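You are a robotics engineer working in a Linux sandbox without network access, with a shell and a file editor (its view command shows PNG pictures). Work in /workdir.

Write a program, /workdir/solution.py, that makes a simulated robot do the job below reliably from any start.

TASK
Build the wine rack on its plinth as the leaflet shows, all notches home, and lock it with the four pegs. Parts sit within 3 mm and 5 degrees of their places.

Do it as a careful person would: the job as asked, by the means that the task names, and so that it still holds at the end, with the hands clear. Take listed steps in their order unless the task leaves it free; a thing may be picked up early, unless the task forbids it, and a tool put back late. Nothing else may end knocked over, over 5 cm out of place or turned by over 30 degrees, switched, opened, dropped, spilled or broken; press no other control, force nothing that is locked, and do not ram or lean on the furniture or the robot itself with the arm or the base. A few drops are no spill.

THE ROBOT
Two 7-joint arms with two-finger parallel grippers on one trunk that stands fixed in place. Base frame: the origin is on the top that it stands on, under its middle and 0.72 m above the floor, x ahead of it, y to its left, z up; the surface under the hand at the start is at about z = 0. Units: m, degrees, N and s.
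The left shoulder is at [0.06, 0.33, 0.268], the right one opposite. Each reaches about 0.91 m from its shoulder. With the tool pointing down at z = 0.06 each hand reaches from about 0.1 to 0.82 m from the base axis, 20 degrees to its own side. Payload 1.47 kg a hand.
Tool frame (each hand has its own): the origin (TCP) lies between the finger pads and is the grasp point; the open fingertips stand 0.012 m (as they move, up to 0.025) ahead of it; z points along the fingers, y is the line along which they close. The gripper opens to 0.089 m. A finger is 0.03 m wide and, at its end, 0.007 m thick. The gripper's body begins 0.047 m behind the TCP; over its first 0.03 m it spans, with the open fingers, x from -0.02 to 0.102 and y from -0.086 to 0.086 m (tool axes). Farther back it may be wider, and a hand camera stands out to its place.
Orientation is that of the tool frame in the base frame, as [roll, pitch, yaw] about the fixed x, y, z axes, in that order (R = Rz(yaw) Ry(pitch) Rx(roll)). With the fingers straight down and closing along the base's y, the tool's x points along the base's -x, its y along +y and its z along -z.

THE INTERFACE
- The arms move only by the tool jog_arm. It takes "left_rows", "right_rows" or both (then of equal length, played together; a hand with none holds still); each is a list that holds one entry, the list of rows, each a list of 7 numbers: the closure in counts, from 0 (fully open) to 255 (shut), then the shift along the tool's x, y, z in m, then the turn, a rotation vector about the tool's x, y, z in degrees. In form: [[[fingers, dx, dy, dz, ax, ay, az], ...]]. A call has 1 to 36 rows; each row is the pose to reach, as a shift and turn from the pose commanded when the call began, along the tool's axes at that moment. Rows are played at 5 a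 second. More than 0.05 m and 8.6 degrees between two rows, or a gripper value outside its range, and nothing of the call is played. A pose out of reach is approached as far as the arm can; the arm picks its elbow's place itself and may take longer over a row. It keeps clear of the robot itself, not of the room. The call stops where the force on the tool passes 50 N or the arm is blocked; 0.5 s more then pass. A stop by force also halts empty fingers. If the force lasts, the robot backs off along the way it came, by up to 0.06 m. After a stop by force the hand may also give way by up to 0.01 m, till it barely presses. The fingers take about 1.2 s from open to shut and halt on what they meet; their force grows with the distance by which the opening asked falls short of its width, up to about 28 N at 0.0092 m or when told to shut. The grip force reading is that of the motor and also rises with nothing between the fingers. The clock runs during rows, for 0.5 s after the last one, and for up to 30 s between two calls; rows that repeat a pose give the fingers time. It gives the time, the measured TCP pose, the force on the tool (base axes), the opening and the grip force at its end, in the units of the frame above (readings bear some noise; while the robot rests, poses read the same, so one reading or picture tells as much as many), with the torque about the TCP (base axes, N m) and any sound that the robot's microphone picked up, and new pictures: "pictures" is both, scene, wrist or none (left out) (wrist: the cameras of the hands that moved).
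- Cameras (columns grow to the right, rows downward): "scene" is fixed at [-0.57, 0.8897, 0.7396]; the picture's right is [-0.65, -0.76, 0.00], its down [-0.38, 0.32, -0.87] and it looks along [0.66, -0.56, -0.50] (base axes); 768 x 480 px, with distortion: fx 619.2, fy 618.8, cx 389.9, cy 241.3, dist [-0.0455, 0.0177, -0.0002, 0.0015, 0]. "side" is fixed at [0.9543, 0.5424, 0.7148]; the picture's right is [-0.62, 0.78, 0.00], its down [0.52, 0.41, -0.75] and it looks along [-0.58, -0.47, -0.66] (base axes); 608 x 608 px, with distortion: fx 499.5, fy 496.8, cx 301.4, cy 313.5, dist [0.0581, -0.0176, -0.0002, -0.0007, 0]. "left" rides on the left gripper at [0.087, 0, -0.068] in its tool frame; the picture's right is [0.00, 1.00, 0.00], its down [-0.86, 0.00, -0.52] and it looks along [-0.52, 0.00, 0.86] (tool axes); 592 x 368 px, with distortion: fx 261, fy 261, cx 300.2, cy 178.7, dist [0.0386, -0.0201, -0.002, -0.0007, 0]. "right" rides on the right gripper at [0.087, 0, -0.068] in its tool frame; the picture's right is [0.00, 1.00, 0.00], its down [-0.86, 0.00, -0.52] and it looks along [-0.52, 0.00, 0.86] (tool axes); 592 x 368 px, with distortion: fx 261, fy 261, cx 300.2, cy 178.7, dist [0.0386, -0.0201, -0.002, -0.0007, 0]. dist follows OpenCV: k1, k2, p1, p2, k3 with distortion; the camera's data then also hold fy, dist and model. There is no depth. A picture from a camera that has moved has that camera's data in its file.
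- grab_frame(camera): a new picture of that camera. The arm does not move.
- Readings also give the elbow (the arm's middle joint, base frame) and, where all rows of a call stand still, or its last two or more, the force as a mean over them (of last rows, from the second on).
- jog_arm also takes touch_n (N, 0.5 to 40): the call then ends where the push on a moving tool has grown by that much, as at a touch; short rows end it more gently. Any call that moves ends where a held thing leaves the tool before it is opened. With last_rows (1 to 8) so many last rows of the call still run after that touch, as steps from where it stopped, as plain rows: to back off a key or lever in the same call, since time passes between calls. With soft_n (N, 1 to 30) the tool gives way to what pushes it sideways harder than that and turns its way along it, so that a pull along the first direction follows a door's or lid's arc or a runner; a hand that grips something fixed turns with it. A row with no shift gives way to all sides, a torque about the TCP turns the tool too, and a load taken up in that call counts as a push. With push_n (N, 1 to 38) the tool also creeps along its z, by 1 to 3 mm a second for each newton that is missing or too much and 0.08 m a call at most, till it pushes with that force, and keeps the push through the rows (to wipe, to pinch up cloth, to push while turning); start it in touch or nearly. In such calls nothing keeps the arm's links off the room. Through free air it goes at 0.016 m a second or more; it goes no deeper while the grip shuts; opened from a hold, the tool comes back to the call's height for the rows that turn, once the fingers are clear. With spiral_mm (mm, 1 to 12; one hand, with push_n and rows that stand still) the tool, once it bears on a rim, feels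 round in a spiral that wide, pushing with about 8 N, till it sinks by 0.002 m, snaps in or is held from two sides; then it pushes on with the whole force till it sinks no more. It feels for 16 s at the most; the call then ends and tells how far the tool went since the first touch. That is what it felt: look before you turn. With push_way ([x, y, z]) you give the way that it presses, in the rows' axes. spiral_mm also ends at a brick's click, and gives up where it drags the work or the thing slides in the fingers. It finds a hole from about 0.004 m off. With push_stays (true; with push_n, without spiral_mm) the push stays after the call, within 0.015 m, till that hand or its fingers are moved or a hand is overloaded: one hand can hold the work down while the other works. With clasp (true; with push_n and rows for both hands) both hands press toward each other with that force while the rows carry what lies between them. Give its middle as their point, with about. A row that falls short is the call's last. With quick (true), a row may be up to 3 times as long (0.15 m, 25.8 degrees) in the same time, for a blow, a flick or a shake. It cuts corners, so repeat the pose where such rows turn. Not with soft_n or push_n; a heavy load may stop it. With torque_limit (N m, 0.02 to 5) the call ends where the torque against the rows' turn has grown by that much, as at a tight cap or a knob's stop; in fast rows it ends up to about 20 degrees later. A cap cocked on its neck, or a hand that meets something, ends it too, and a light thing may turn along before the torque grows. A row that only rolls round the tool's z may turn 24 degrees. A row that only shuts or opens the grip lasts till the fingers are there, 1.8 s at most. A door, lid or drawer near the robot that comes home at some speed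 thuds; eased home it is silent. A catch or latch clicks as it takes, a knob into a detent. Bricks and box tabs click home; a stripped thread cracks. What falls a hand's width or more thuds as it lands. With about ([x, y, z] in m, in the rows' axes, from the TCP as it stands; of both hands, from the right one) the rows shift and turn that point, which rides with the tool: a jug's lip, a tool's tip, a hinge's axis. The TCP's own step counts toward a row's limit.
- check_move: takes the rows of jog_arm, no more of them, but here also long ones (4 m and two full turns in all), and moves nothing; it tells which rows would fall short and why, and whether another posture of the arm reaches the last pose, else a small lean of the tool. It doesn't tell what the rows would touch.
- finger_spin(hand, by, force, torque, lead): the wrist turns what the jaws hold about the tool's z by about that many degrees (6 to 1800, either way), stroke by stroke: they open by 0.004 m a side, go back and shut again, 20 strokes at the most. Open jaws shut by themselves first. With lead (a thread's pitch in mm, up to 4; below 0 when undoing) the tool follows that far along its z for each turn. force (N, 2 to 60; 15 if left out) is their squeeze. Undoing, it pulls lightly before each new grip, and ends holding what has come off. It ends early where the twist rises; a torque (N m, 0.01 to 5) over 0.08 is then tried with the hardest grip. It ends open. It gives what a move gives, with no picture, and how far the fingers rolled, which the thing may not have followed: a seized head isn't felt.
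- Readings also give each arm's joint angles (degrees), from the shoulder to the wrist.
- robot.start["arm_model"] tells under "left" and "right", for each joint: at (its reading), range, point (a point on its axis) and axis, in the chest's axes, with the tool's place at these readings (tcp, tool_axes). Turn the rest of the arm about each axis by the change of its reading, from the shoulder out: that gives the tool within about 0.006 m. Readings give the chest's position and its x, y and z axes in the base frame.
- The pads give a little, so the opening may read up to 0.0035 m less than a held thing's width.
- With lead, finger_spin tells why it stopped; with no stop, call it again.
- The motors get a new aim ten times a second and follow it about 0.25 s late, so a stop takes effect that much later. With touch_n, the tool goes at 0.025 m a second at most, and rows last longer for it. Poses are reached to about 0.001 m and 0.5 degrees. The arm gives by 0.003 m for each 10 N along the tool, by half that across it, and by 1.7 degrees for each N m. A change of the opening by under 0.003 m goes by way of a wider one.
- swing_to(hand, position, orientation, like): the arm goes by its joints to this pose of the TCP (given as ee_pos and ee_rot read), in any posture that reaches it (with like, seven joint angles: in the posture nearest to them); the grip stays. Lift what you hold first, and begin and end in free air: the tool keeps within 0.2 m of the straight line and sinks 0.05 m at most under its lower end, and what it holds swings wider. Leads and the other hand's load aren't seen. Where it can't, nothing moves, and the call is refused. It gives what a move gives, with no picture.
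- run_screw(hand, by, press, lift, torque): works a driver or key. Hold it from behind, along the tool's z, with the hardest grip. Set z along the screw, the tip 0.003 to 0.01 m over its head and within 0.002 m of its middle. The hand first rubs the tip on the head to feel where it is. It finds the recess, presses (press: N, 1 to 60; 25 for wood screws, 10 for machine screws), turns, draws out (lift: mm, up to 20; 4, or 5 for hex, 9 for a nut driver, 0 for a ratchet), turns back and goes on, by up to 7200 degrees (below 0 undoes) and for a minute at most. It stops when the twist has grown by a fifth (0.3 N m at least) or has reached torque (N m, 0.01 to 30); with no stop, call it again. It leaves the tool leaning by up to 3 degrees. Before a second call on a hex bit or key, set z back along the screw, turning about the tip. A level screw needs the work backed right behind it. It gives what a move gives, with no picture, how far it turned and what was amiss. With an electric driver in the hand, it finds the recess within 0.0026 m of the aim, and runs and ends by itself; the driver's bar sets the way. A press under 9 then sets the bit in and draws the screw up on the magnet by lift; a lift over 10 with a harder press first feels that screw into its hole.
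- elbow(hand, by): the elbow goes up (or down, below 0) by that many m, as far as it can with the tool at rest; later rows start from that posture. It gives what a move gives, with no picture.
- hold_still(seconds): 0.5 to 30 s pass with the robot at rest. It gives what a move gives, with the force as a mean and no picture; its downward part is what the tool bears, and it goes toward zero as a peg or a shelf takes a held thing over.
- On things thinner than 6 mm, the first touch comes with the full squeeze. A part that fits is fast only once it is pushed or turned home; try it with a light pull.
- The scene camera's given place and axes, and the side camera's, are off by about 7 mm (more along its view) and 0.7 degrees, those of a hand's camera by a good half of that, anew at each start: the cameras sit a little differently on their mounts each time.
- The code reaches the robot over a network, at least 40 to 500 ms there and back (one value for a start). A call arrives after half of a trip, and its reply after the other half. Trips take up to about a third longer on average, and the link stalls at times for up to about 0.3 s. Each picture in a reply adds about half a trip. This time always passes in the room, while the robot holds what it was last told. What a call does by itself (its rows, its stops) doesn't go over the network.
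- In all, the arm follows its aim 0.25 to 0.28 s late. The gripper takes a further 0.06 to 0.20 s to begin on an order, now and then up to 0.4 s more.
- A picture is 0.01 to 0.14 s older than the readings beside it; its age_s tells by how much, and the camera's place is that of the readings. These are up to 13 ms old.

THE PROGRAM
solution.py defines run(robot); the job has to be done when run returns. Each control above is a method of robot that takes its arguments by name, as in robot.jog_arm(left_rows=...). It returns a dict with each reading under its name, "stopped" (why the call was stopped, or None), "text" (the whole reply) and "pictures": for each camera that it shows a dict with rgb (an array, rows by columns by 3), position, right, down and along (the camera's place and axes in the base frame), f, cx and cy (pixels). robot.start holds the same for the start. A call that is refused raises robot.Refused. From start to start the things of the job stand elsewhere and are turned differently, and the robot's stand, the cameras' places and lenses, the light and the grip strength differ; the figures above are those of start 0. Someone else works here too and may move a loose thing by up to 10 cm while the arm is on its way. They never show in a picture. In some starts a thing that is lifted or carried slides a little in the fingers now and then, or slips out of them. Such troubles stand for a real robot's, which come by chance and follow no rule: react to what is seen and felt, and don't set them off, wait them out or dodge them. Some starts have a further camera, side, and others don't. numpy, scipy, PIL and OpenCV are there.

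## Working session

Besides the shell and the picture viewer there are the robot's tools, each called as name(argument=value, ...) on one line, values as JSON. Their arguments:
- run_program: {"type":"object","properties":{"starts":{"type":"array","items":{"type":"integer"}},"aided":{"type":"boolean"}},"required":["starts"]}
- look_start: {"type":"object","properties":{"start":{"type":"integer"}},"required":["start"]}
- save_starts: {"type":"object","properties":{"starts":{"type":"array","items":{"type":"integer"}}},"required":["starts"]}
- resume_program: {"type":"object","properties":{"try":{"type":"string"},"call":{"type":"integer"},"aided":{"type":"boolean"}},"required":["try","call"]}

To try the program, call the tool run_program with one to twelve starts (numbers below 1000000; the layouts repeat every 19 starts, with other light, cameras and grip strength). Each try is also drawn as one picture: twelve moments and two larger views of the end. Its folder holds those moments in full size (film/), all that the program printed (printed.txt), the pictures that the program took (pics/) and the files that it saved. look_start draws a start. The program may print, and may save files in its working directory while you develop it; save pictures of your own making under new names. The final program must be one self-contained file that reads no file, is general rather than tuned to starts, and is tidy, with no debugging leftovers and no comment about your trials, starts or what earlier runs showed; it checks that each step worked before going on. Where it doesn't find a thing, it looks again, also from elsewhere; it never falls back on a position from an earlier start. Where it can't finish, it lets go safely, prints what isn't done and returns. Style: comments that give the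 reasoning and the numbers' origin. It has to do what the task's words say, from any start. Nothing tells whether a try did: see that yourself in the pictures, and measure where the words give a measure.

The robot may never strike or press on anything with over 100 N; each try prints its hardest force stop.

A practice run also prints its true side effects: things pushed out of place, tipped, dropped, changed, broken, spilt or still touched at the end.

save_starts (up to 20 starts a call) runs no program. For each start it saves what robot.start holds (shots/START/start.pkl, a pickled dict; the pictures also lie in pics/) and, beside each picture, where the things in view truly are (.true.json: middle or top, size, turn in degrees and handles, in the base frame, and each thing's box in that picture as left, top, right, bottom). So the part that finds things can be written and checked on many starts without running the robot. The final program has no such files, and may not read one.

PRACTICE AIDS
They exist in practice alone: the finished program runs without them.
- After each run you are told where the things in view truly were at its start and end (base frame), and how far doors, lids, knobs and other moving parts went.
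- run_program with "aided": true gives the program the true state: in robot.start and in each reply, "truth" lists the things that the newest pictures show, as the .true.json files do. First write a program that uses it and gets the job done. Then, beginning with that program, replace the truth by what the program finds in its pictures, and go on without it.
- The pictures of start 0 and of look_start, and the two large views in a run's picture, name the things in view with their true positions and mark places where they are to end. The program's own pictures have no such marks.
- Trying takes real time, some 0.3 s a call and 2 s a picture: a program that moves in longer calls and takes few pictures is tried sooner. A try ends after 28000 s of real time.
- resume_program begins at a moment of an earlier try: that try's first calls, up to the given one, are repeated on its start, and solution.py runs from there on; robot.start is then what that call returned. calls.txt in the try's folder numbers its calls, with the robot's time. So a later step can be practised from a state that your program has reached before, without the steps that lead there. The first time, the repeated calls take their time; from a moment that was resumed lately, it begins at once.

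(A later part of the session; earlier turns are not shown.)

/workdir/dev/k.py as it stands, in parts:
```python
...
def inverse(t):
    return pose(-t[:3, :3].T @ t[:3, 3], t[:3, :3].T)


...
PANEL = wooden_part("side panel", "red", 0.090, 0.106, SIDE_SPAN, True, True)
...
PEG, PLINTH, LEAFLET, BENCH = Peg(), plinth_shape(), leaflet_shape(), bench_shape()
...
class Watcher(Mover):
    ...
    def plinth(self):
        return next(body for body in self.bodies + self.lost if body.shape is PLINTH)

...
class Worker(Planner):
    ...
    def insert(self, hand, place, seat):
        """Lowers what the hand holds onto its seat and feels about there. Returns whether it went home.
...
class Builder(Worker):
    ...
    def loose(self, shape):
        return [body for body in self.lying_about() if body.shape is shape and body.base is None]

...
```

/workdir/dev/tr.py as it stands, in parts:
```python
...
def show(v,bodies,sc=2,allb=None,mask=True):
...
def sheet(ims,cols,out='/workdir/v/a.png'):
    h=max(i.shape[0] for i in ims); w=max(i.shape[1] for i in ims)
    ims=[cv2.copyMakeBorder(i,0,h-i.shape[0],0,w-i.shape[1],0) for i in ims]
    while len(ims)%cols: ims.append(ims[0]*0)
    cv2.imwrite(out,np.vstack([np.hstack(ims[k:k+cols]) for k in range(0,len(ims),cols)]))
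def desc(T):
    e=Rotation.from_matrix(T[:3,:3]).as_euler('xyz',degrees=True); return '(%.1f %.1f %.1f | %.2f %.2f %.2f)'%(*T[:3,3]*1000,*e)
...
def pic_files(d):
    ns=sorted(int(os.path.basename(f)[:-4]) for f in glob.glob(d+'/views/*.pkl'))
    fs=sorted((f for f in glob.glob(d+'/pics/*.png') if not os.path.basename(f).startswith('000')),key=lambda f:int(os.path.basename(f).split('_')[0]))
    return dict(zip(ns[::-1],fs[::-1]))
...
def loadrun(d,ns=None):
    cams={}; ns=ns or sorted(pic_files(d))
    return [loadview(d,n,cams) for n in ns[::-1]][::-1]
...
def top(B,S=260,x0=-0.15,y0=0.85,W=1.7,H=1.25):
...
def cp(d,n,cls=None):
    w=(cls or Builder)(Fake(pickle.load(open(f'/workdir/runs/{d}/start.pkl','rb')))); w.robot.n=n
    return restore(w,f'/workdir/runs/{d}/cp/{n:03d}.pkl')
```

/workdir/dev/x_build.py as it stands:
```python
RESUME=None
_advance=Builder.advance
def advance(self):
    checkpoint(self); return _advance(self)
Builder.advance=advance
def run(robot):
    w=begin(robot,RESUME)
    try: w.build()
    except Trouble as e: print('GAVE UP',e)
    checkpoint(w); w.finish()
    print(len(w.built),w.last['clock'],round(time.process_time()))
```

```bash
cd /workdir; cat dev/log.sh; ls runs | grep 028; for s in 91 81; do echo == $s; cat runs/028_start$s/printed.txt | cut -c1-160; done
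```

```text
#!/bin/bash
# log.sh run [from-call] : log without the survey
awk -v n=${2:-0} '{c=$2; sub("#","",c)} /found/ && !on {next} /checkpoint/ {on=1} c+0>=n || /TROUBLE/' /workdir/runs/$1/log.txt | cut -c1-${3:-200}
028_start76
028_start77
028_start79
028_start81
028_start82
028_start83
028_start85
028_start87
028_start88
028_start90
028_start91
028_start92
== 91
DROP runner [ 0.323 -0.632  0.049]
Setback: the runner at (0.323, -0.632, 0.064) slipped out of the right hand
Setback: the runner at (0.312, -0.705, 0.020) slipped out of the right hand
Setback: no free way for the right arm
MOVED runner at (0.060, -0.196, 0.016)
Setback: no free way for the right arm
Setback: the runner at (0.102, -0.194, 0.016) is not where it was
DROP rail [0.489 0.022 0.108]
Setback: the rail at (0.489, 0.022, 0.130) slipped out of the right hand
DROP rail [0.349 0.239 0.079]
Setback: the rail at (0.349, 0.239, 0.101) slipped out of the right hand
DROP side panel [ 0.469 -0.544  0.141]
Setback: the side panel at (0.469, -0.544, 0.194) slipped out of the right hand
DROP rail [ 0.508 -0.139  0.178]
Setback: the rail at (0.508, -0.138, 0.200) slipped out of the right hand
DROP side panel [ 0.587 -0.401  0.187]
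Setback: the side panel at (0.587, -0.400, 0.240) slipped out of the right hand
Setback: the side panel at (0.459, 0.158, 0.139) is not where it was
Setback: the side panel at (0.474, 0.143, 0.167) is not where it was
Setback: the side panel at (0.473, 0.141, 0.165) is not where it was
Setback: the side panel at (0.393, 0.144, 0.167) is not where it was
Setback: the side panel at (0.393, 0.144, 0.167) is not where it was
Setback: the side panel at (0.313, 0.144, 0.166) is not where it was
Setback: the side panel at (0.313, 0.144, 0.166) is not where it was
Setback: the side panel at (0.333, 0.030, 0.166) is not where it was
GAVE UP the side panel at (0.267, -0.031, 0.166) is not where it was
Not built in: 1 x side panel, 2 x rail, 2 x top bar, 4 x peg
9 1715.3 507
== 81
DROP runner [ 0.586 -0.154  0.178]
Setback: the runner at (0.586, -0.154, 0.193) slipped out of the right hand
DROP side panel [ 0.436 -0.126  0.222]
Setback: the side panel at (0.436, -0.127, 0.275) slipped out of the left hand
Setback: the side panel at (0.441, -0.085, 0.043) is not where it was
DROP side panel [ 0.503 -0.342  0.278]
Setback: the side panel at (0.503, -0.369, 0.324) slipped out of the right hand
Setback: the fingers did not shut on the side panel at (0.300, -0.457, 0.006)
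Setback: the side panel at (0.299, -0.460, 0.019) slipped out of the right hand
Setback: the side panel at (0.307, -0.157, 0.168) is not where it was
Setback: the side panel at (0.387, -0.157, 0.167) is not where it was
Setback: the side panel at (0.452, -0.084, 0.278) slipped out of the right hand
DROP rail [0.224 0.54  0.049]
Setback: the rail at (0.224, 0.540, 0.071) slipped out of the left hand
DROP top bar [0.371 0.18  0.358]
Setback: the top bar at (0.370, 0.181, 0.375) slipped out of the left hand
Setback: no free way for the right arm
DROP peg [0.298 0.291 0.363]
Setback: the peg at (0.298, 0.291, 0.350) slipped out of the left hand
Setback: no free way for the left arm
Setback: the fingers did not get to the peg at (0.255, 0.416, 0.007): stopped in row 4 (left hand): the force on the tool changed by as much as was asked; the c
MOVED peg at (0.015, 0.443, 0.008)
DROP peg [ 0.245 -0.064  0.301]
Setback: the peg at (0.258, -0.068, 0.298) slipped out of the right hand
Setback: no way to bring a peg to its place
Setback: no way to bring a peg to its place
Setback: no way to bring a peg to its place
Setback: no way to bring a peg to its place
Setback: no way to bring a peg to its place
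Setback: no way to bring a peg to its place
Setback: no way to bring a peg to its place
Setback: no way to bring a peg to its place
Setback: no way to bring a peg to its place
GAVE UP no way to bring a peg to its place
Not built in: 1 x peg
17 1985.2 446
```

```bash
cd /workdir; cat dev/tr.py; cat dev/final.py; cat dev/build.sh
```

```text
# dev: truth bodies and logs
import json,glob,pickle,sys,numpy as np
sys.path.insert(0,'/workdir/dev')
import k
from k import *
SH={'dark top bar':BAR,'notched runner':RUNNER,'rack plinth':PLINTH,'scalloped rail':RAIL,'side panel':PANEL}
def things(s):
    seen={}
    for f in glob.glob(f'/workdir/shots/{s%19}/pics/*.true.json'):
        for t in json.load(open(f))['things']: seen[(t['name'],tuple(t['centre']))]=t
    return list(seen.values())
def truth(s):
    tr=things(s); out=[]
    for t in tr:
        if t['name'] in SH:
            sh=SH[t['name']]; c=t['centre']; out.append(Body(sh,flat(c[0],c[1],c[2]-t['size'][2]/2,t['yaw'])))
    p=np.array([t['centre'] for t in tr if t['name']=='side panel']).mean(0); famB=[t['yaw'] for t in tr if t['name']=='side panel'][0]!=0
    T=flat(p[0],p[1],0,180*famB)@shift(-0.469,0.365,0)
    out+=[Body(BENCH,T@flat(0.336,-0.05,0,-90)),Body(LEAFLET,T@flat(0.526,0.3335,0,-90)),Body(BLOCK,T@flat(0.213,-0.05,0,90)),
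      Body(HOLDERS[0],T@flat(0.329,0.34,0,0)),Body(HOLDERS[1],T@flat(0.279,-0.365,0,0)),Body(HOLDERS[2],T@flat(0.469,-0.365,0,90))]
    return out
class Fake:
    Refused=RuntimeError
    def __init__(s,start): s.start=start
def mover(s,cls=None): return (cls or Mover)(Fake(pickle.load(open(f'/workdir/shots/{s%19}/start.pkl','rb'))))
def load(s,files=None):
    m=mover(s); cams={h:Camera() for h in HANDS}; views=[]
    for f in files or [f'/workdir/runs/006_start{s}/log.pkl']:
      for l in pickle.load(open(f,'rb')):
        h,r,p=l[:3]; m.last=r; n=len(m.arm_balls[h][1])
        v=View(p,cams[h],m.tool(h),m.gap(h),np.vstack([m.fixed,m.balls_now(other(h)),m.balls_now(h)[:n-6]])); v.hand=h; v.tag=l[3] if len(l)>3 else ''; v.rgb=p['rgb']; views.append(v)
    for h in HANDS:
        vs=[v for v in views if v.hand==h]
        if vs: cams[h].learn_table(vs)
    return m,cams,views
def show(v,bodies,sc=2,allb=None,mask=True):
    im=cv2.resize(v.rgb[...,::-1] if hasattr(v,'rgb') else (v.smooth>>8).astype(np.uint8)[...,::-1],None,fx=sc,fy=sc,interpolation=cv2.INTER_CUBIC)
    if mask:
        cs=cv2.findContours(cv2.resize(v.clear,None,fx=sc,fy=sc,interpolation=0),cv2.RETR_LIST,cv2.CHAIN_APPROX_NONE)[0]; cv2.drawContours(im,cs,-1,(255,100,0),1)
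    for b in bodies:
        o=Outline(v,b,allb or bodies)
        if len(o.marks)<1: continue
        o.measure(3); w,sure=o.wanted(np.zeros(12),0.7)
        for p,s_ in zip(v.project(o.marks[:,:3],b.pose)[0],sure):
            cv2.circle(im,tuple(int(x) for x in ((p+0.5)*sc-0.5)*16),12 if sc<3 else 20,(0,255,0) if s_>0.5 else (255,0,255),-1,cv2.LINE_AA,4)
    return im
def sheet(ims,cols,out='/workdir/v/a.png'):
    h=max(i.shape[0] for i in ims); w=max(i.shape[1] for i in ims)
    ims=[cv2.copyMakeBorder(i,0,h-i.shape[0],0,w-i.shape[1],0) for i in ims]
    while len(ims)%cols: ims.append(ims[0]*0)
    cv2.imwrite(out,np.vstack([np.hstack(ims[k:k+cols]) for k in range(0,len(ims),cols)]))
def desc(T):
    e=Rotation.from_matrix(T[:3,:3]).as_euler('xyz',degrees=True); return '(%.1f %.1f %.1f | %.2f %.2f %.2f)'%(*T[:3,3]*1000,*e)
def orth(v,T,ur,vr,s=4,grid=10,gain=1.0,gam=1.0):
    U,V=np.meshgrid(np.arange(ur[0],ur[1],1/s),np.arange(vr[1],vr[0],-1/s))
    q=v.project(np.stack([U,V,0*U],-1)/1000,T)[0].astype(np.float32)
    im=cv2.remap((v.rgb if hasattr(v,'rgb') else (v.smooth>>8).astype(np.uint8))[...,::-1].copy(),q[...,0],q[...,1],cv2.INTER_CUBIC)
    im=np.clip(255*(im/255.*gain)**gam,0,255).astype(np.uint8); ov=im.copy()
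    for a in range(int(np.ceil(ur[0]/grid))*grid,ur[1],grid):
        x=int(round((a-ur[0])*s));cv2.line(ov,(x,0),(x,9999),(255,255,0),1);cv2.putText(im,str(a),(x+2,10),0,0.35,(255,255,255),1)
    for a in range(int(np.ceil(vr[0]/grid))*grid,vr[1],grid):
        y=int(round((vr[1]-a)*s));cv2.line(ov,(0,y),(9999,y),(255,255,0),1);cv2.putText(im,str(a),(2,y-2),0,0.35,(255,255,255),1)
    return cv2.addWeighted(im,0.8,ov,0.2,0)
def load0():
    m,cams,views=load(0,['runs/006_start0/log.pkl','runs/003_start0/log.pkl','runs/004_start0/log.pkl']); B=truth(0)
    P,E=pickle.load(open('/workdir/dev/fit0.pkl','rb'))
    for b,(n,T) in zip(B,P): b.pose=T
    for h in HANDS: cams[h].error=E[h]
    return m,cams,views,B
def edge_errors(pairs,shapes,far=0.3):
    # pairs: (view, bodies)
    acc={}
    for v,B in pairs:
        for b in B:
            if b.shape not in shapes: continue
            o=Outline(v,b,B)
            if len(o.marks)<4: continue
            o.measure(3); w,sure=o.wanted(np.zeros(12),1.5)
            for mk,r,wi,si in zip(o.marks,o.rows,w,sure):
                if np.linalg.norm(apply(b.pose,mk[:3])-v.eye)>far or si<0.4: continue
                p=mk[:3].copy(); d=mk[3:6]; sg=np.where(p<0,-1,1); sg[2]=1
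                p=p*sg; d=d*sg; ax=np.argmax(abs(d))
                key=(b.shape.name,'xyz'[ax] if abs(d[ax])>0.999 else 'o',*[(int(round(p[i]*1e3)) if i!=ax else -1) if abs(d[ax])>0.999 else int(round(p[i]*100))*10 for i in range(3)])
                acc.setdefault(key,[]).append(np.r_[r[:3]*sg/1000,wi])
    for key in sorted(acc):
        A=np.array(acc[key])
        if len(A)<12: continue
        N=A[:,:3].T@A[:,:3]+np.eye(3)*0.02*len(A); x=np.linalg.solve(N,A[:,:3].T@A[:,3])
        print(key,len(A),x.round(2),'rms %.2f'%np.std(A[:,3]-A[:,:3]@x))
SHAPES={s.name:s for s in list(KIT)+[BENCH]}
def lay(s): return [Body(SHAPES[n],T) for n,T in pickle.load(open(f'/workdir/dev/lay/{s%19}.pkl','rb'))]
import functools,os
@functools.lru_cache
def pic_files(d):
    ns=sorted(int(os.path.basename(f)[:-4]) for f in glob.glob(d+'/views/*.pkl'))
    fs=sorted((f for f in glob.glob(d+'/pics/*.png') if not os.path.basename(f).startswith('000')),key=lambda f:int(os.path.basename(f).split('_')[0]))
    return dict(zip(ns[::-1],fs[::-1]))
def loadview(d,n,cams=None):
    import os
    x=pickle.load(open(f'{d}/views/{n:03d}.pkl','rb')); v=View.__new__(View); v.__dict__.update({k:y for k,y in x.items() if k!='clear'})
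    f=pic_files(d)[n]; v.rgb=cv2.imread(f)[...,::-1].copy()
    v.smooth=cv2.GaussianBlur(v.rgb.astype(np.uint16)*256,(0,0),0.7); v._cells=None
    v.free=cv2.imdecode(x['free'],0) if 'free' in x else 255*np.unpackbits(x['clear'])[:v.rgb.shape[0]*v.rgb.shape[1]].reshape(v.rgb.shape[:2])
    if cams is not None and v.hand in cams: v.camera=cams[v.hand]
    else:
        v.camera=Camera(); v.camera.error,v.camera.table,m=x['cam']; v.camera.given=[m]; v.camera.known=True
        if cams is not None: cams[v.hand]=v.camera
    v.B=[Body(SHAPES[n_],T) for n_,T in x['bodies']]
    return v
def loadrun(d,ns=None):
    cams={}; ns=ns or sorted(pic_files(d))
    return [loadview(d,n,cams) for n in ns[::-1]][::-1]
def crop(v,p,half=40,sc=4,bodies=(),allb=None):
    im=show(v,bodies,sc,allb,mask=False); c=v.project(np.array([p]))[0][0]*sc
    im=cv2.getRectSubPix(im,(2*half*sc,2*half*sc),tuple(map(float,c))); cv2.putText(im,'#%s'%getattr(v,'n',''),(4,14),0,0.5,(0,255,255),1); return im

def top(B,S=260,x0=-0.15,y0=0.85,W=1.7,H=1.25):
    im=np.full((int(H*S),int(W*S),3),255,np.uint8)
    px=lambda p:np.c_[(y0-p[:,1])*S,(H+x0-p[:,0])*S]
    col={'yellow':(40,190,230),'red':(40,60,200),'brown':(40,60,90),'grey':(150,150,150),'white':(230,210,190),'table':(215,230,240)}
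    for b in sorted(B,key=lambda b:(b.shape is not BENCH,b.shape.colour!='grey',b.shape is not PLINTH,b.shape is PEG)):
        for i,c in enumerate(apply(b.pose,box_corners(b.shape.boxes))):
            cc=col[b.shape.colour] if b.shape is not PEG else (255,0,0)
            if b.shape is BENCH and i: cc=(120,200,120)
            if b.shape is BENCH and i==3: continue
            cv2.fillConvexPoly(im,cv2.convexHull((px(c)*16).astype(np.int32)),cc,cv2.LINE_AA,4)
    for y in (.33,-.33):
        c=tuple(px(np.array([[.06,y]]))[0].astype(int).tolist()); cv2.circle(im,c,int(.055*S),(0,0,0),-1); cv2.circle(im,c,int(.71*S),(0,0,0),1)
    cv2.circle(im,tuple(px(np.array([[0,0.]]))[0].astype(int).tolist()),int(.06*S),(0,0,0),-1)
    return im

class _P(pickle.Pickler):
    def __init__(s,f): super().__init__(f); s.objs=[]
    def persistent_id(s,o):
        if isinstance(o,Shape): return ('s',o.name)
        if isinstance(o,Place): return ('p',o.number)
        if isinstance(o,(Body,Camera)):
            if not any(o is x for x in s.objs): s.objs.append(o)
            return (type(o).__name__,[o is x for x in s.objs].index(True))
class _U(pickle.Unpickler):
    def __init__(s,f): super().__init__(f); s.objs={}
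    def persistent_load(s,p):
        if p[0]=='s': return SHAPES[p[1]]
        if p[0]=='p': return PLACES[p[1]]
        c=globals()[p[0]]; return s.objs.setdefault(p[1],c.__new__(c))
SKIP=('robot','arms','arm_balls','fixed','barred','views','last')
def checkpoint(w):
    os.makedirs('cp',exist_ok=True)
    d={k:x for k,x in w.__dict__.items() if k not in SKIP}; d['last']={k:x for k,x in w.last.items() if k not in('pictures','arm_model')}
    with open('cp/%03d.pkl'%w.robot.n,'wb') as f:
        p=_P(f); p.dump(d); i=0
        while i<len(p.objs): p.dump(p.objs[i].__dict__); i+=1
    w.note('== checkpoint',len(w.built),'cpu',round(time.process_time()))
def restore(w,path):
    with open(path,'rb') as f:
        u=_U(f); d=u.load(); i=0
        while i<len(u.objs): x=u.load(); u.objs[i].__dict__.update(x); i+=1
    w.__dict__.update(d); w.views=[]; return w

def cp(d,n,cls=None):
    w=(cls or Builder)(Fake(pickle.load(open(f'/workdir/runs/{d}/start.pkl','rb')))); w.robot.n=n
    return restore(w,f'/workdir/runs/{d}/cp/{n:03d}.pkl')
# builds the clean solution.py from src (drops the notes)
import glob,re,ast
s=''.join(open(f).read() for f in sorted(glob.glob('/workdir/src/*.py')))
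s=re.sub(r'    def note\(self, \*what\):\n        pass\n\n','',s)
s=re.sub(r'    def log\(self, tag.*\n.*\n\n','',s)
s=re.sub(r'(?m)^ *self\.(note|log)\(.*\n','',s)
t=ast.parse(s)
for f in ast.walk(t):
    if isinstance(f,ast.FunctionDef):
        st={n.id for n in ast.walk(f) if isinstance(n,ast.Name) and isinstance(n.ctx,ast.Store)}|{a.arg for a in f.args.args}
        ld={n.id for n in ast.walk(f) if isinstance(n,ast.Name) and isinstance(n.ctx,ast.Load)}
        if st-ld-{'_','self'}: print('unused in',f.name,st-ld-{'_','self'})
names=[n.name for n in ast.walk(t) if isinstance(n,(ast.FunctionDef,ast.ClassDef))]+[x.id for n in t.body if isinstance(n,ast.Assign) for x in ast.walk(n) if isinstance(x,ast.Name) and isinstance(x.ctx,ast.Store)]
for n in set(names):
    if len(re.findall(r'\b%s\b'%n,s))<2 and not n.startswith('__'): print('never used',n)
open('/workdir/solution.py','w').write(s); print(s.count('\n'),'lines; longest',max(map(len,s.split('\n'))))
#!/bin/bash
# build.sh extra.py -> solution.py = src/*.py + extra ; dev/k.py = src only
cd /workdir; cat src/[0-8]*.py > dev/k.py; cat dev/k.py "$@" > solution.py
```

```bash
cd /workdir; grep -n "hand over\|TROUBLE\|DROP" runs/028_start91/log.txt | tail -32 | cut -c1-170; echo; awk '/hand over/{n++} n==2 || n==3' runs/028_start91/log.txt | grep -v "hop\|review" | head -40 | cut -c1-190
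```

```text
254:       TROUBLE no free way for the right arm
259:       TROUBLE no free way for the right arm
266:       TROUBLE the runner at (0.102, -0.194, 0.016) is not where it was
353: 673.9 #294 ## DROP right rail (489.3 21.8 108.2 | -0.30 -0.06 -35.00)
354:       TROUBLE the rail at (0.489, 0.022, 0.130) slipped out of the right hand
398: 734.0 #325 hand over left [ 17.5879  25.4354   0.     108.1406  12.4292  90.0312 -77.3548] [ 62.9448 -14.1032   0.     153.6206 -82.4718  31.7311  38.7276] (-94.3 0.
447: 816.9 #372 ## DROP right rail (349.2 239.2 78.8 | -0.20 -0.28 -90.30)
448:       TROUBLE the rail at (0.349, 0.239, 0.101) slipped out of the right hand
521: 927.6 #430 ## DROP right side panel (469.1 -544.1 141.2 | -0.10 -0.03 -0.00)
522:       TROUBLE the side panel at (0.469, -0.544, 0.194) slipped out of the right hand
663:1154.0 #551 ## DROP right rail (507.8 -138.9 178.1 | 0.20 0.15 178.70)
664:       TROUBLE the rail at (0.508, -0.138, 0.200) slipped out of the right hand
836:1449.4 #699 ## DROP right side panel (587.0 -401.2 186.8 | -0.60 -0.61 -38.70)
837:       TROUBLE the side panel at (0.587, -0.400, 0.240) slipped out of the right hand
870:1509.1 #727 hand over right [ 55.221   10.8645   0.     128.4361 -70.2521  35.631  -66.8369] [ 16.9145  37.9516   0.      53.6406   9.3975 117.0085 109.0529] (0.0 0.0
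880:       TROUBLE the side panel at (0.459, 0.158, 0.139) is not where it was
882:1542.5 #739 hand over right [ 51.4447   8.5186   0.     131.7762 -78.5724  27.1623 -44.9517] [ 16.686   37.4959   0.      54.6514   9.2312 116.4976 -71.3001] (0.0 0.0
888:       TROUBLE the side panel at (0.474, 0.143, 0.167) is not where it was
890:1559.2 #745 hand over right [ 51.2541   8.2905   0.     132.2351 -79.117   26.9985 -44.505 ] [ 10.0312  30.4097   0.      67.2984  17.8709 109.1317 -74.899 ] (5.2 -0.
895:       TROUBLE the side panel at (0.473, 0.141, 0.165) is not where it was
897:1572.2 #750 hand over right [ 62.0232   1.5785   0.     139.8062 -74.808   33.4135 -39.8095] [ 19.2495  17.4387   0.      85.1296   9.8643 105.8003 109.5372] (0.0 0.0
902:       TROUBLE the side panel at (0.393, 0.144, 0.167) is not where it was
904:1588.3 #755 hand over right [ 62.0232   1.5785   0.     139.8062 -74.808   33.4135 -39.8095] [ 19.2495  17.4387   0.      85.1296   9.8643 105.8003 -70.4628] (0.0 0.0
910:       TROUBLE the side panel at (0.393, 0.144, 0.167) is not where it was
912:1605.2 #761 hand over right [ 74.9523  -3.2347   0.     144.7437 -68.2033  41.011  -35.3961] [ 22.4823   2.2526   0.     104.8008  11.2248 100.8193 111.8515] (0.0 0.0
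918:       TROUBLE the side panel at (0.313, 0.144, 0.166) is not where it was
920:1623.5 #767 hand over right [ 74.9523  -3.2347   0.     144.7437 -68.2033  41.011  -35.3961] [ 22.4823   2.2526   0.     104.8008  11.2248 100.8193 -68.1485] (0.0 0.0
928:       TROUBLE the side panel at (0.313, 0.144, 0.166) is not where it was
930:1641.8 #775 hand over right [ 80.659   -5.0813   0.     144.8622 -48.6899  61.0909 -22.1784] [ 41.7101  25.3502   0.      73.4938   6.2208 110.5255 102.3654] (0.0 0.0
936:       TROUBLE the side panel at (0.333, 0.030, 0.166) is not where it was
938:1662.9 #781 hand over right [ 33.9688  21.9869   0.     108.3542  33.6677  79.4365  63.2824] [ 76.3988 -40.4369   0.     150.8337 -27.6377  51.316  -29.5931] (0.0 0.0
949:       TROUBLE the side panel at (0.267, -0.031, 0.166) is not where it was

 734.0 #325 hand over left [ 17.5879  25.4354   0.     108.1406  12.4292  90.0312 -77.3548] [ 62.9448 -14.1032   0.     153.6206 -82.4718  31.7311  38.7276] (-94.3 0.0 32.6 | 180.00 -12.00 0
 749.1 #333   measure rail 0.761 82 0.629 (-1.1 0.9 -1.1 | -0.42 -0.04 -2.10)
 751.2 #335   measure rail 0.748 161 0.605 (-0.1 0.4 0.0 | 0.32 0.02 -0.05)
 755.5 #337   down None (-0.1 0.8 -0.2 | -0.02 0.04 -0.11) [ 0.4 -0.4 -0.2]
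 757.3 #338   shut 0.014 21.900 (-0.2 0.4 -0.4 | 0.00 0.11 -0.18) [-0.5 -0.7 -0.4]
 758.7 #339   given [-0.1  0.2 -0.1] [-0.3  0.3  0.4] [-0.11  0.02  0.03]
 760.7 #340 == checkpoint 2 cpu 308
 760.7 #340 fit right rail (-0.0 65.0 22.0 | 0.00 0.00 0.00) [ 30.0093  -5.8751   0.     149.9298 -14.8143  26.2299  43.71  ]
 777.7 #348   watched True [ 22.2  11.3   4.5 117.6  54.3  45.5  78.2]
 777.7 #350   measure plinth 0.660 245 0.652 (-0.5 -0.7 -0.1 | 0.02 0.07 -0.18)
 777.7 #350   measure rail 0.731 188 0.710 (1.4 -0.4 1.0 | -0.38 -0.09 -0.04)
 777.7 #350   measure rail 0.692 212 0.636 (-0.8 -0.1 0.1 | -0.28 -0.14 0.39)
 777.7 #350   in hand (85.5 0.0 52.1 | 180.00 -12.11 0.00) (86.4 0.5 51.1 | 179.40 -11.88 -0.35)
 777.7 #350   measure runner 0.654 83 0.528 (0.2 0.1 -0.0 | -0.02 -0.01 -0.14)
 777.7 #350   measure runner 0.655 47 0.605 (0.1 -0.0 -0.1 | 0.02 0.01 -0.01)
 782.5 #353   creep (-0.4 0.2 23.0 | -0.07 0.00 -0.01) [ 0.6  0.1 -1.7] [-0.02  0.1  -0.01]
 786.2 #354   sink (-0.3 0.1 1.0 | 0.42 -0.30 -0.00) [-0.3  0.   1. ] [ 0.   -0.04  0.02] True
 789.4 #358   measure plinth 0.688 564 0.635 (-0.5 0.4 0.1 | -0.01 0.04 -0.10)
 789.4 #358   measure rail 0.703 298 0.630 (0.2 -0.1 -0.1 | -0.10 0.01 -0.02)
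 789.4 #358 == checkpoint 3 cpu 311
 789.4 #358 take right rail at (0.350, 0.240, 0.027) 2.409 (44.5 0.0 36.1 | 180.00 0.00 180.00) 0.030 (349.9 240.0 5.0 | -0.17 -0.14 -90.28)
 804.2 #365   measure rail 0.829 92 0.723 (0.8 0.0 0.0 | 0.05 -0.04 -0.07)
 805.9 #367   measure rail 0.823 174 0.736 (0.0 0.1 0.1 | 0.06 -0.01 -0.00)
 810.2 #369   down None (0.0 -0.5 0.6 | 0.13 0.08 -0.05) [-0.2  0.3 -0.7]
 812.0 #370   shut 0.014 22.000 (0.0 -0.3 -0.1 | 0.03 0.08 -0.15) [1.6 0.4 0.6]
 813.4 #371   lift None 0.014 [ 0.3 -0.4 -0.6] -0.040
 816.9 #372   lift None 0.014 [ 0.6 -0.1 -1.2] -0.080
 816.9 #372 == checkpoint 3 cpu 316
 816.9 #372 fit right rail (0.0 -65.0 22.0 | 0.00 0.00 180.00) [  8.8658  -1.1143   0.     140.1805  -0.3696  40.8131  10.3932]
 816.9 #372 ## DROP right rail (349.2 239.2 78.8 | -0.20 -0.28 -90.30)
       TROUBLE the rail at (0.349, 0.239, 0.101) slipped out of the right hand
 822.4 #374 == checkpoint 3 cpu 318
 855.6 #393 tumbled rail 40 0.902 0.783 889 0.705 (352.8 238.4 11.7 | -0.01 3.72 -91.63)
 855.6 #393   way up [0.799 0.462]
 855.6 #393 found rail at (0.353, 0.237, 0.034) 0.783 0.779 893
 855.6 #393 == checkpoint 3 cpu 323
 855.6 #393 take right rail at (0.353, 0.237, 0.034) 1.579 (0.0 0.0 30.1 | 180.00 0.00 180.00) 0.030 (352.8 238.4 11.7 | -0.06 3.72 -91.64)
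 868.8 #397   measure rail 0.814 102 0.689 (0.2 0.2 -0.0 | -0.00 0.05 -0.06)
 871.2 #399   measure rail 0.810 185 0.688 (0.2 -0.0 0.1 | 0.01 -0.01 0.01)
 875.5 #401   down None (-0.5 -0.3 -0.1 | 0.15 0.14 -0.09) [-0.4 -0.4  0. ]
```

```bash
cd /workdir; sed -n '855,905p' runs/028_start91/log.txt | grep -v "hop\|review" | cut -c1-230; ls runs/028_start91/views | tail -22 | tr '\n' ' '
```

```text
1475.9 #716 == checkpoint 9 cpu 418
1475.9 #716 take right side panel at (0.616, -0.390, 0.018) 34.262 (-81.2 25.0 -1.5 | 180.00 72.00 90.00) 0.023 (578.6 -427.6 13.8 | 85.05 -4.62 135.88)
1496.1 #720   measure side panel 0.808 60 0.776 (0.2 -0.0 0.2 | 0.09 -0.03 -0.03)
1498.8 #722   measure side panel 0.710 170 0.627 (0.0 -0.1 0.4 | 0.18 0.09 -0.02)
1503.4 #724   down None (0.3 -0.3 0.1 | -0.03 -0.08 0.11) [-0.2  0.  -0.7]
1505.0 #725   shut 0.017 22.300 (-0.0 -0.7 0.4 | 0.17 0.12 0.12) [-0.7  0.5  0.7]
1506.4 #726   lift None 0.017 [ 0.6  0.7 -1.5] -0.075
1509.1 #727   lift None 0.017 [-0.2  0.2 -1.5] 0.005
1509.1 #727 == checkpoint 9 cpu 427
1509.1 #727 hand over right [ 55.221   10.8645   0.     128.4361 -70.2521  35.631  -66.8369] [ 16.9145  37.9516   0.      53.6406   9.3975 117.0085 109.0529] (0.0 0.0 98.1 | 180.00 0.00 0.00)
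1535.7 #736   measure side panel 0.459 57 0.308 (0.8 -2.8 -29.5 | -1.30 18.17 -0.90)
1538.9 #738   measure side panel 0.352 120 0.246 (-0.0 -2.3 -17.2 | -1.33 4.55 0.31)
       TROUBLE the side panel at (0.459, 0.158, 0.139) is not where it was
1542.5 #739 == checkpoint 9 cpu 439
1542.5 #739 hand over right [ 51.4447   8.5186   0.     131.7762 -78.5724  27.1623 -44.9517] [ 16.686   37.4959   0.      54.6514   9.2312 116.4976 -71.3001] (0.0 0.0 98.1 | 180.00 0.00 180.00)
1557.2 #744   measure side panel 0.356 102 0.102 (-1.5 -1.7 -21.3 | -0.94 12.61 0.78)
       TROUBLE the side panel at (0.474, 0.143, 0.167) is not where it was
1559.2 #745 == checkpoint 9 cpu 446
1559.2 #745 hand over right [ 51.2541   8.2905   0.     132.2351 -79.117   26.9985 -44.505 ] [ 10.0312  30.4097   0.      67.2984  17.8709 109.1317 -74.899 ] (5.2 -0.0 100.6 | 180.00 -12.00 180.00)
1570.1 #749   measure side panel 0.370 100 0.122 (-4.7 -2.2 -30.1 | -1.46 18.64 1.14)
       TROUBLE the side panel at (0.473, 0.141, 0.165) is not where it was
1572.2 #750 == checkpoint 9 cpu 453
1572.2 #750 hand over right [ 62.0232   1.5785   0.     139.8062 -74.808   33.4135 -39.8095] [ 19.2495  17.4387   0.      85.1296   9.8643 105.8003 109.5372] (0.0 0.0 98.1 | 180.00 0.00 0.00)
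1586.2 #754   measure side panel 0.298 98 0.261 (-8.6 -0.7 24.6 | 0.18 -18.52 -0.87)
       TROUBLE the side panel at (0.393, 0.144, 0.167) is not where it was
1588.3 #755 == checkpoint 9 cpu 460
1588.3 #755 hand over right [ 62.0232   1.5785   0.     139.8062 -74.808   33.4135 -39.8095] [ 19.2495  17.4387   0.      85.1296   9.8643 105.8003 -70.4628] (0.0 0.0 98.1 | 180.00 0.00 180.00)
676.pkl 683.pkl 684.pkl 690.pkl 692.pkl 705.pkl 709.pkl 712.pkl 714.pkl 716.pkl 720.pkl 722.pkl 736.pkl 738.pkl 744.pkl 749.pkl 754.pkl 760.pkl 766.pkl 774.pkl 780.pkl 791.pkl 
```

```bash
cd /workdir; bash dev/build.sh dev/x_common.py dev/x_build.py; cat > /tmp/a.py <<'E'
import sys; sys.path.insert(0,'/workdir/dev')
from tr import *
V=loadrun('runs/028_start91',[736,738,744,754])
sheet([show(v,[b for b in v.B if b.shape is PANEL],1,v.B) for v in V],2)
E
python3 /tmp/a.py
```

```text
(no output)
```

View /workdir/v/a.png

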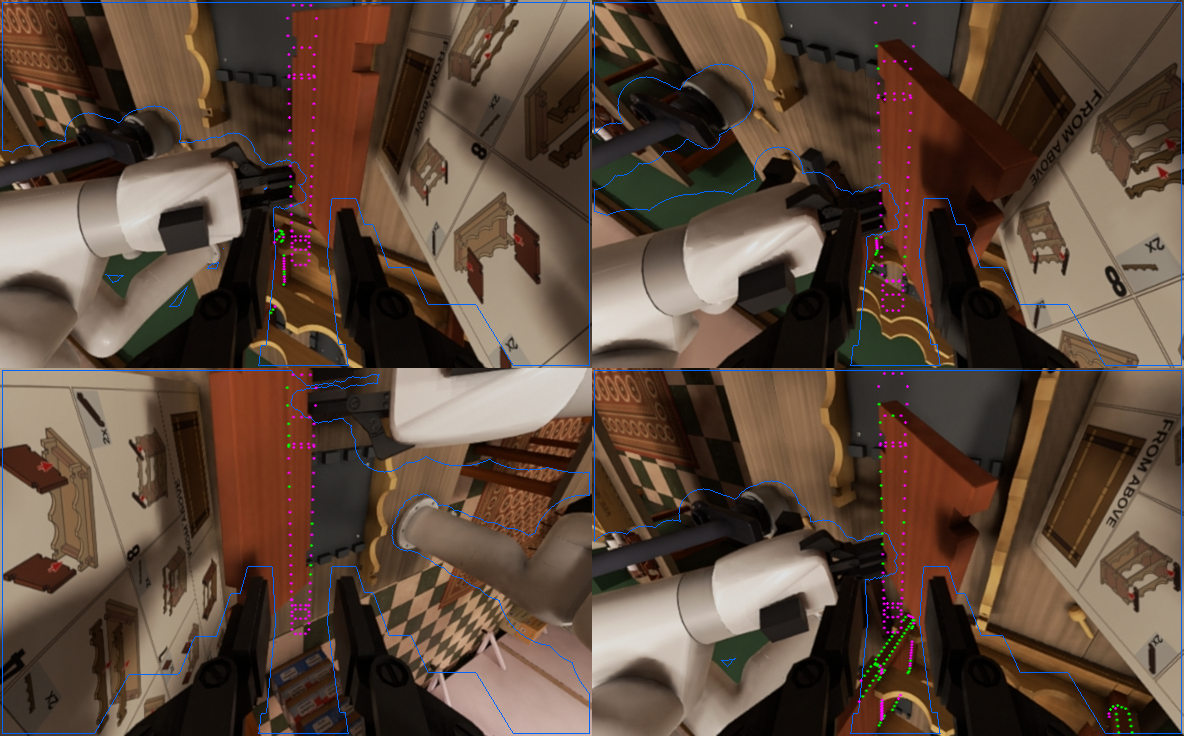

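```bash
cd /workdir; awk '/## DROP right peg/{on=1} on' runs/028_start81/log.txt | grep -v "hop" | head -22 | cut -c1-200; ls runs/028_start81/cp | tail -3; cat > /tmp/a.py <<'E'
import sys,os; sys.path.insert(0,'/workdir/dev')
from tr import *
n=int(sorted(os.listdir('runs/028_start81/cp'))[-1][:-4])
ns=sorted(int(f[:-4]) for f in os.listdir('runs/028_start81/cp')); n=ns[-1]
w=cp('028_start81',n)
for b in w.loose(PEG): print(b, desc(inverse(w.plinth.pose)@b.pose), desc(inverse(w.bench.pose)@b.pose))
im=top(w.bodies,S=400)
vs=sorted(pic_files('runs/028_start81'))[-3:]
V=loadrun('runs/028_start81',vs)
sheet([im]+[show(v,w.loose(PEG),1,v.B) for v in V],2)
E
python3 /tmp/a.py
```

```text
1753.6 #1051 ## DROP right peg (244.8 -64.1 300.9 | -76.08 13.58 74.43)
       TROUBLE the peg at (0.258, -0.068, 0.298) slipped out of the right hand
1757.3 #1053 == checkpoint 15 cpu 322
1790.7 #1076 found peg at (0.099, 0.082, 0.008) 0.753 0.604 148
1790.7 #1076   review plinth at (0.364, 0.145, 0.011) 0.560 1485 0.470 (-1.2 0.6 0.3 | 0.26 0.14 0.08)
1790.7 #1076   review peg at (0.010, 0.393, 0.008) 0.000 0 0.500 (0.0 0.0 0.0 | 0.00 0.00 0.00)
1790.7 #1076   review peg at (0.256, 0.418, 0.007) 0.671 42 0.608 (-2.5 -0.0 0.2 | -0.00 -0.27 0.03)
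1790.7 #1076   review peg at (0.099, 0.082, 0.008) 0.618 147 0.585 (-0.0 0.0 0.0 | -0.09 -0.15 0.01)
1832.3 #1097   review plinth at (0.364, 0.144, 0.009) 0.610 4258 0.525 (1.2 0.2 -1.5 | -0.09 -0.25 -0.10)
1832.3 #1097   review peg at (0.012, 0.388, 0.008) 0.103 13 0.137 (3.1 0.6 4.2 | 0.00 0.29 -0.04)
1832.3 #1097   review peg at (0.255, 0.417, 0.007) 0.576 129 0.537 (-1.1 0.1 0.8 | -0.03 -0.95 0.09)
1832.3 #1097   review peg at (0.099, 0.082, 0.007) 0.628 405 0.602 (0.4 0.9 0.2 | 0.11 0.10 -0.01)
1832.3 #1097 == checkpoint 15 cpu 336
1832.3 #1097 take right peg at (0.099, 0.082, 0.007) 0.077 (0.2 -18.6 7.2 | 180.00 -86.18 90.50) 0.034 (89.5 91.1 8.3 | -86.18 -0.49 46.05)
1849.7 #1106   measure peg 0.621 49 0.492 (0.3 0.2 0.2 | 0.10 -0.64 0.04)
1850.9 #1108   measure peg 0.595 98 0.426 (-0.2 0.2 -0.6 | 0.11 0.13 -0.00)
1854.5 #1110   down None (0.3 1.3 0.5 | -0.10 0.19 -0.50) [ 0.4  0.6 -0.1]
1856.0 #1111   shut 0.018 27.900 (0.2 1.2 0.6 | -0.10 0.19 -0.50) [-0.1  0.1 -0.7]
1857.2 #1112   lift None 0.018 [1.1 0.5 0.8] -0.009
1859.4 #1113   lift None 0.018 [0.1 0.5 0.3] 0.009
1859.4 #1113 == checkpoint 15 cpu 339
1859.4 #1113 fit right peg (148.1 65.0 311.0 | 0.00 0.00 150.00) [  14.1301   42.7327    0.       64.4059   67.7674  132.9122 -117.296 ]
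958.pkl
971.pkl
999.pkl
peg at (0.010, 0.393, 0.008) (-243.6 -338.9 7.1 | -80.92 0.86 -37.72) (-235.1 -314.3 9.5 | -81.14 0.74 -36.98)
```

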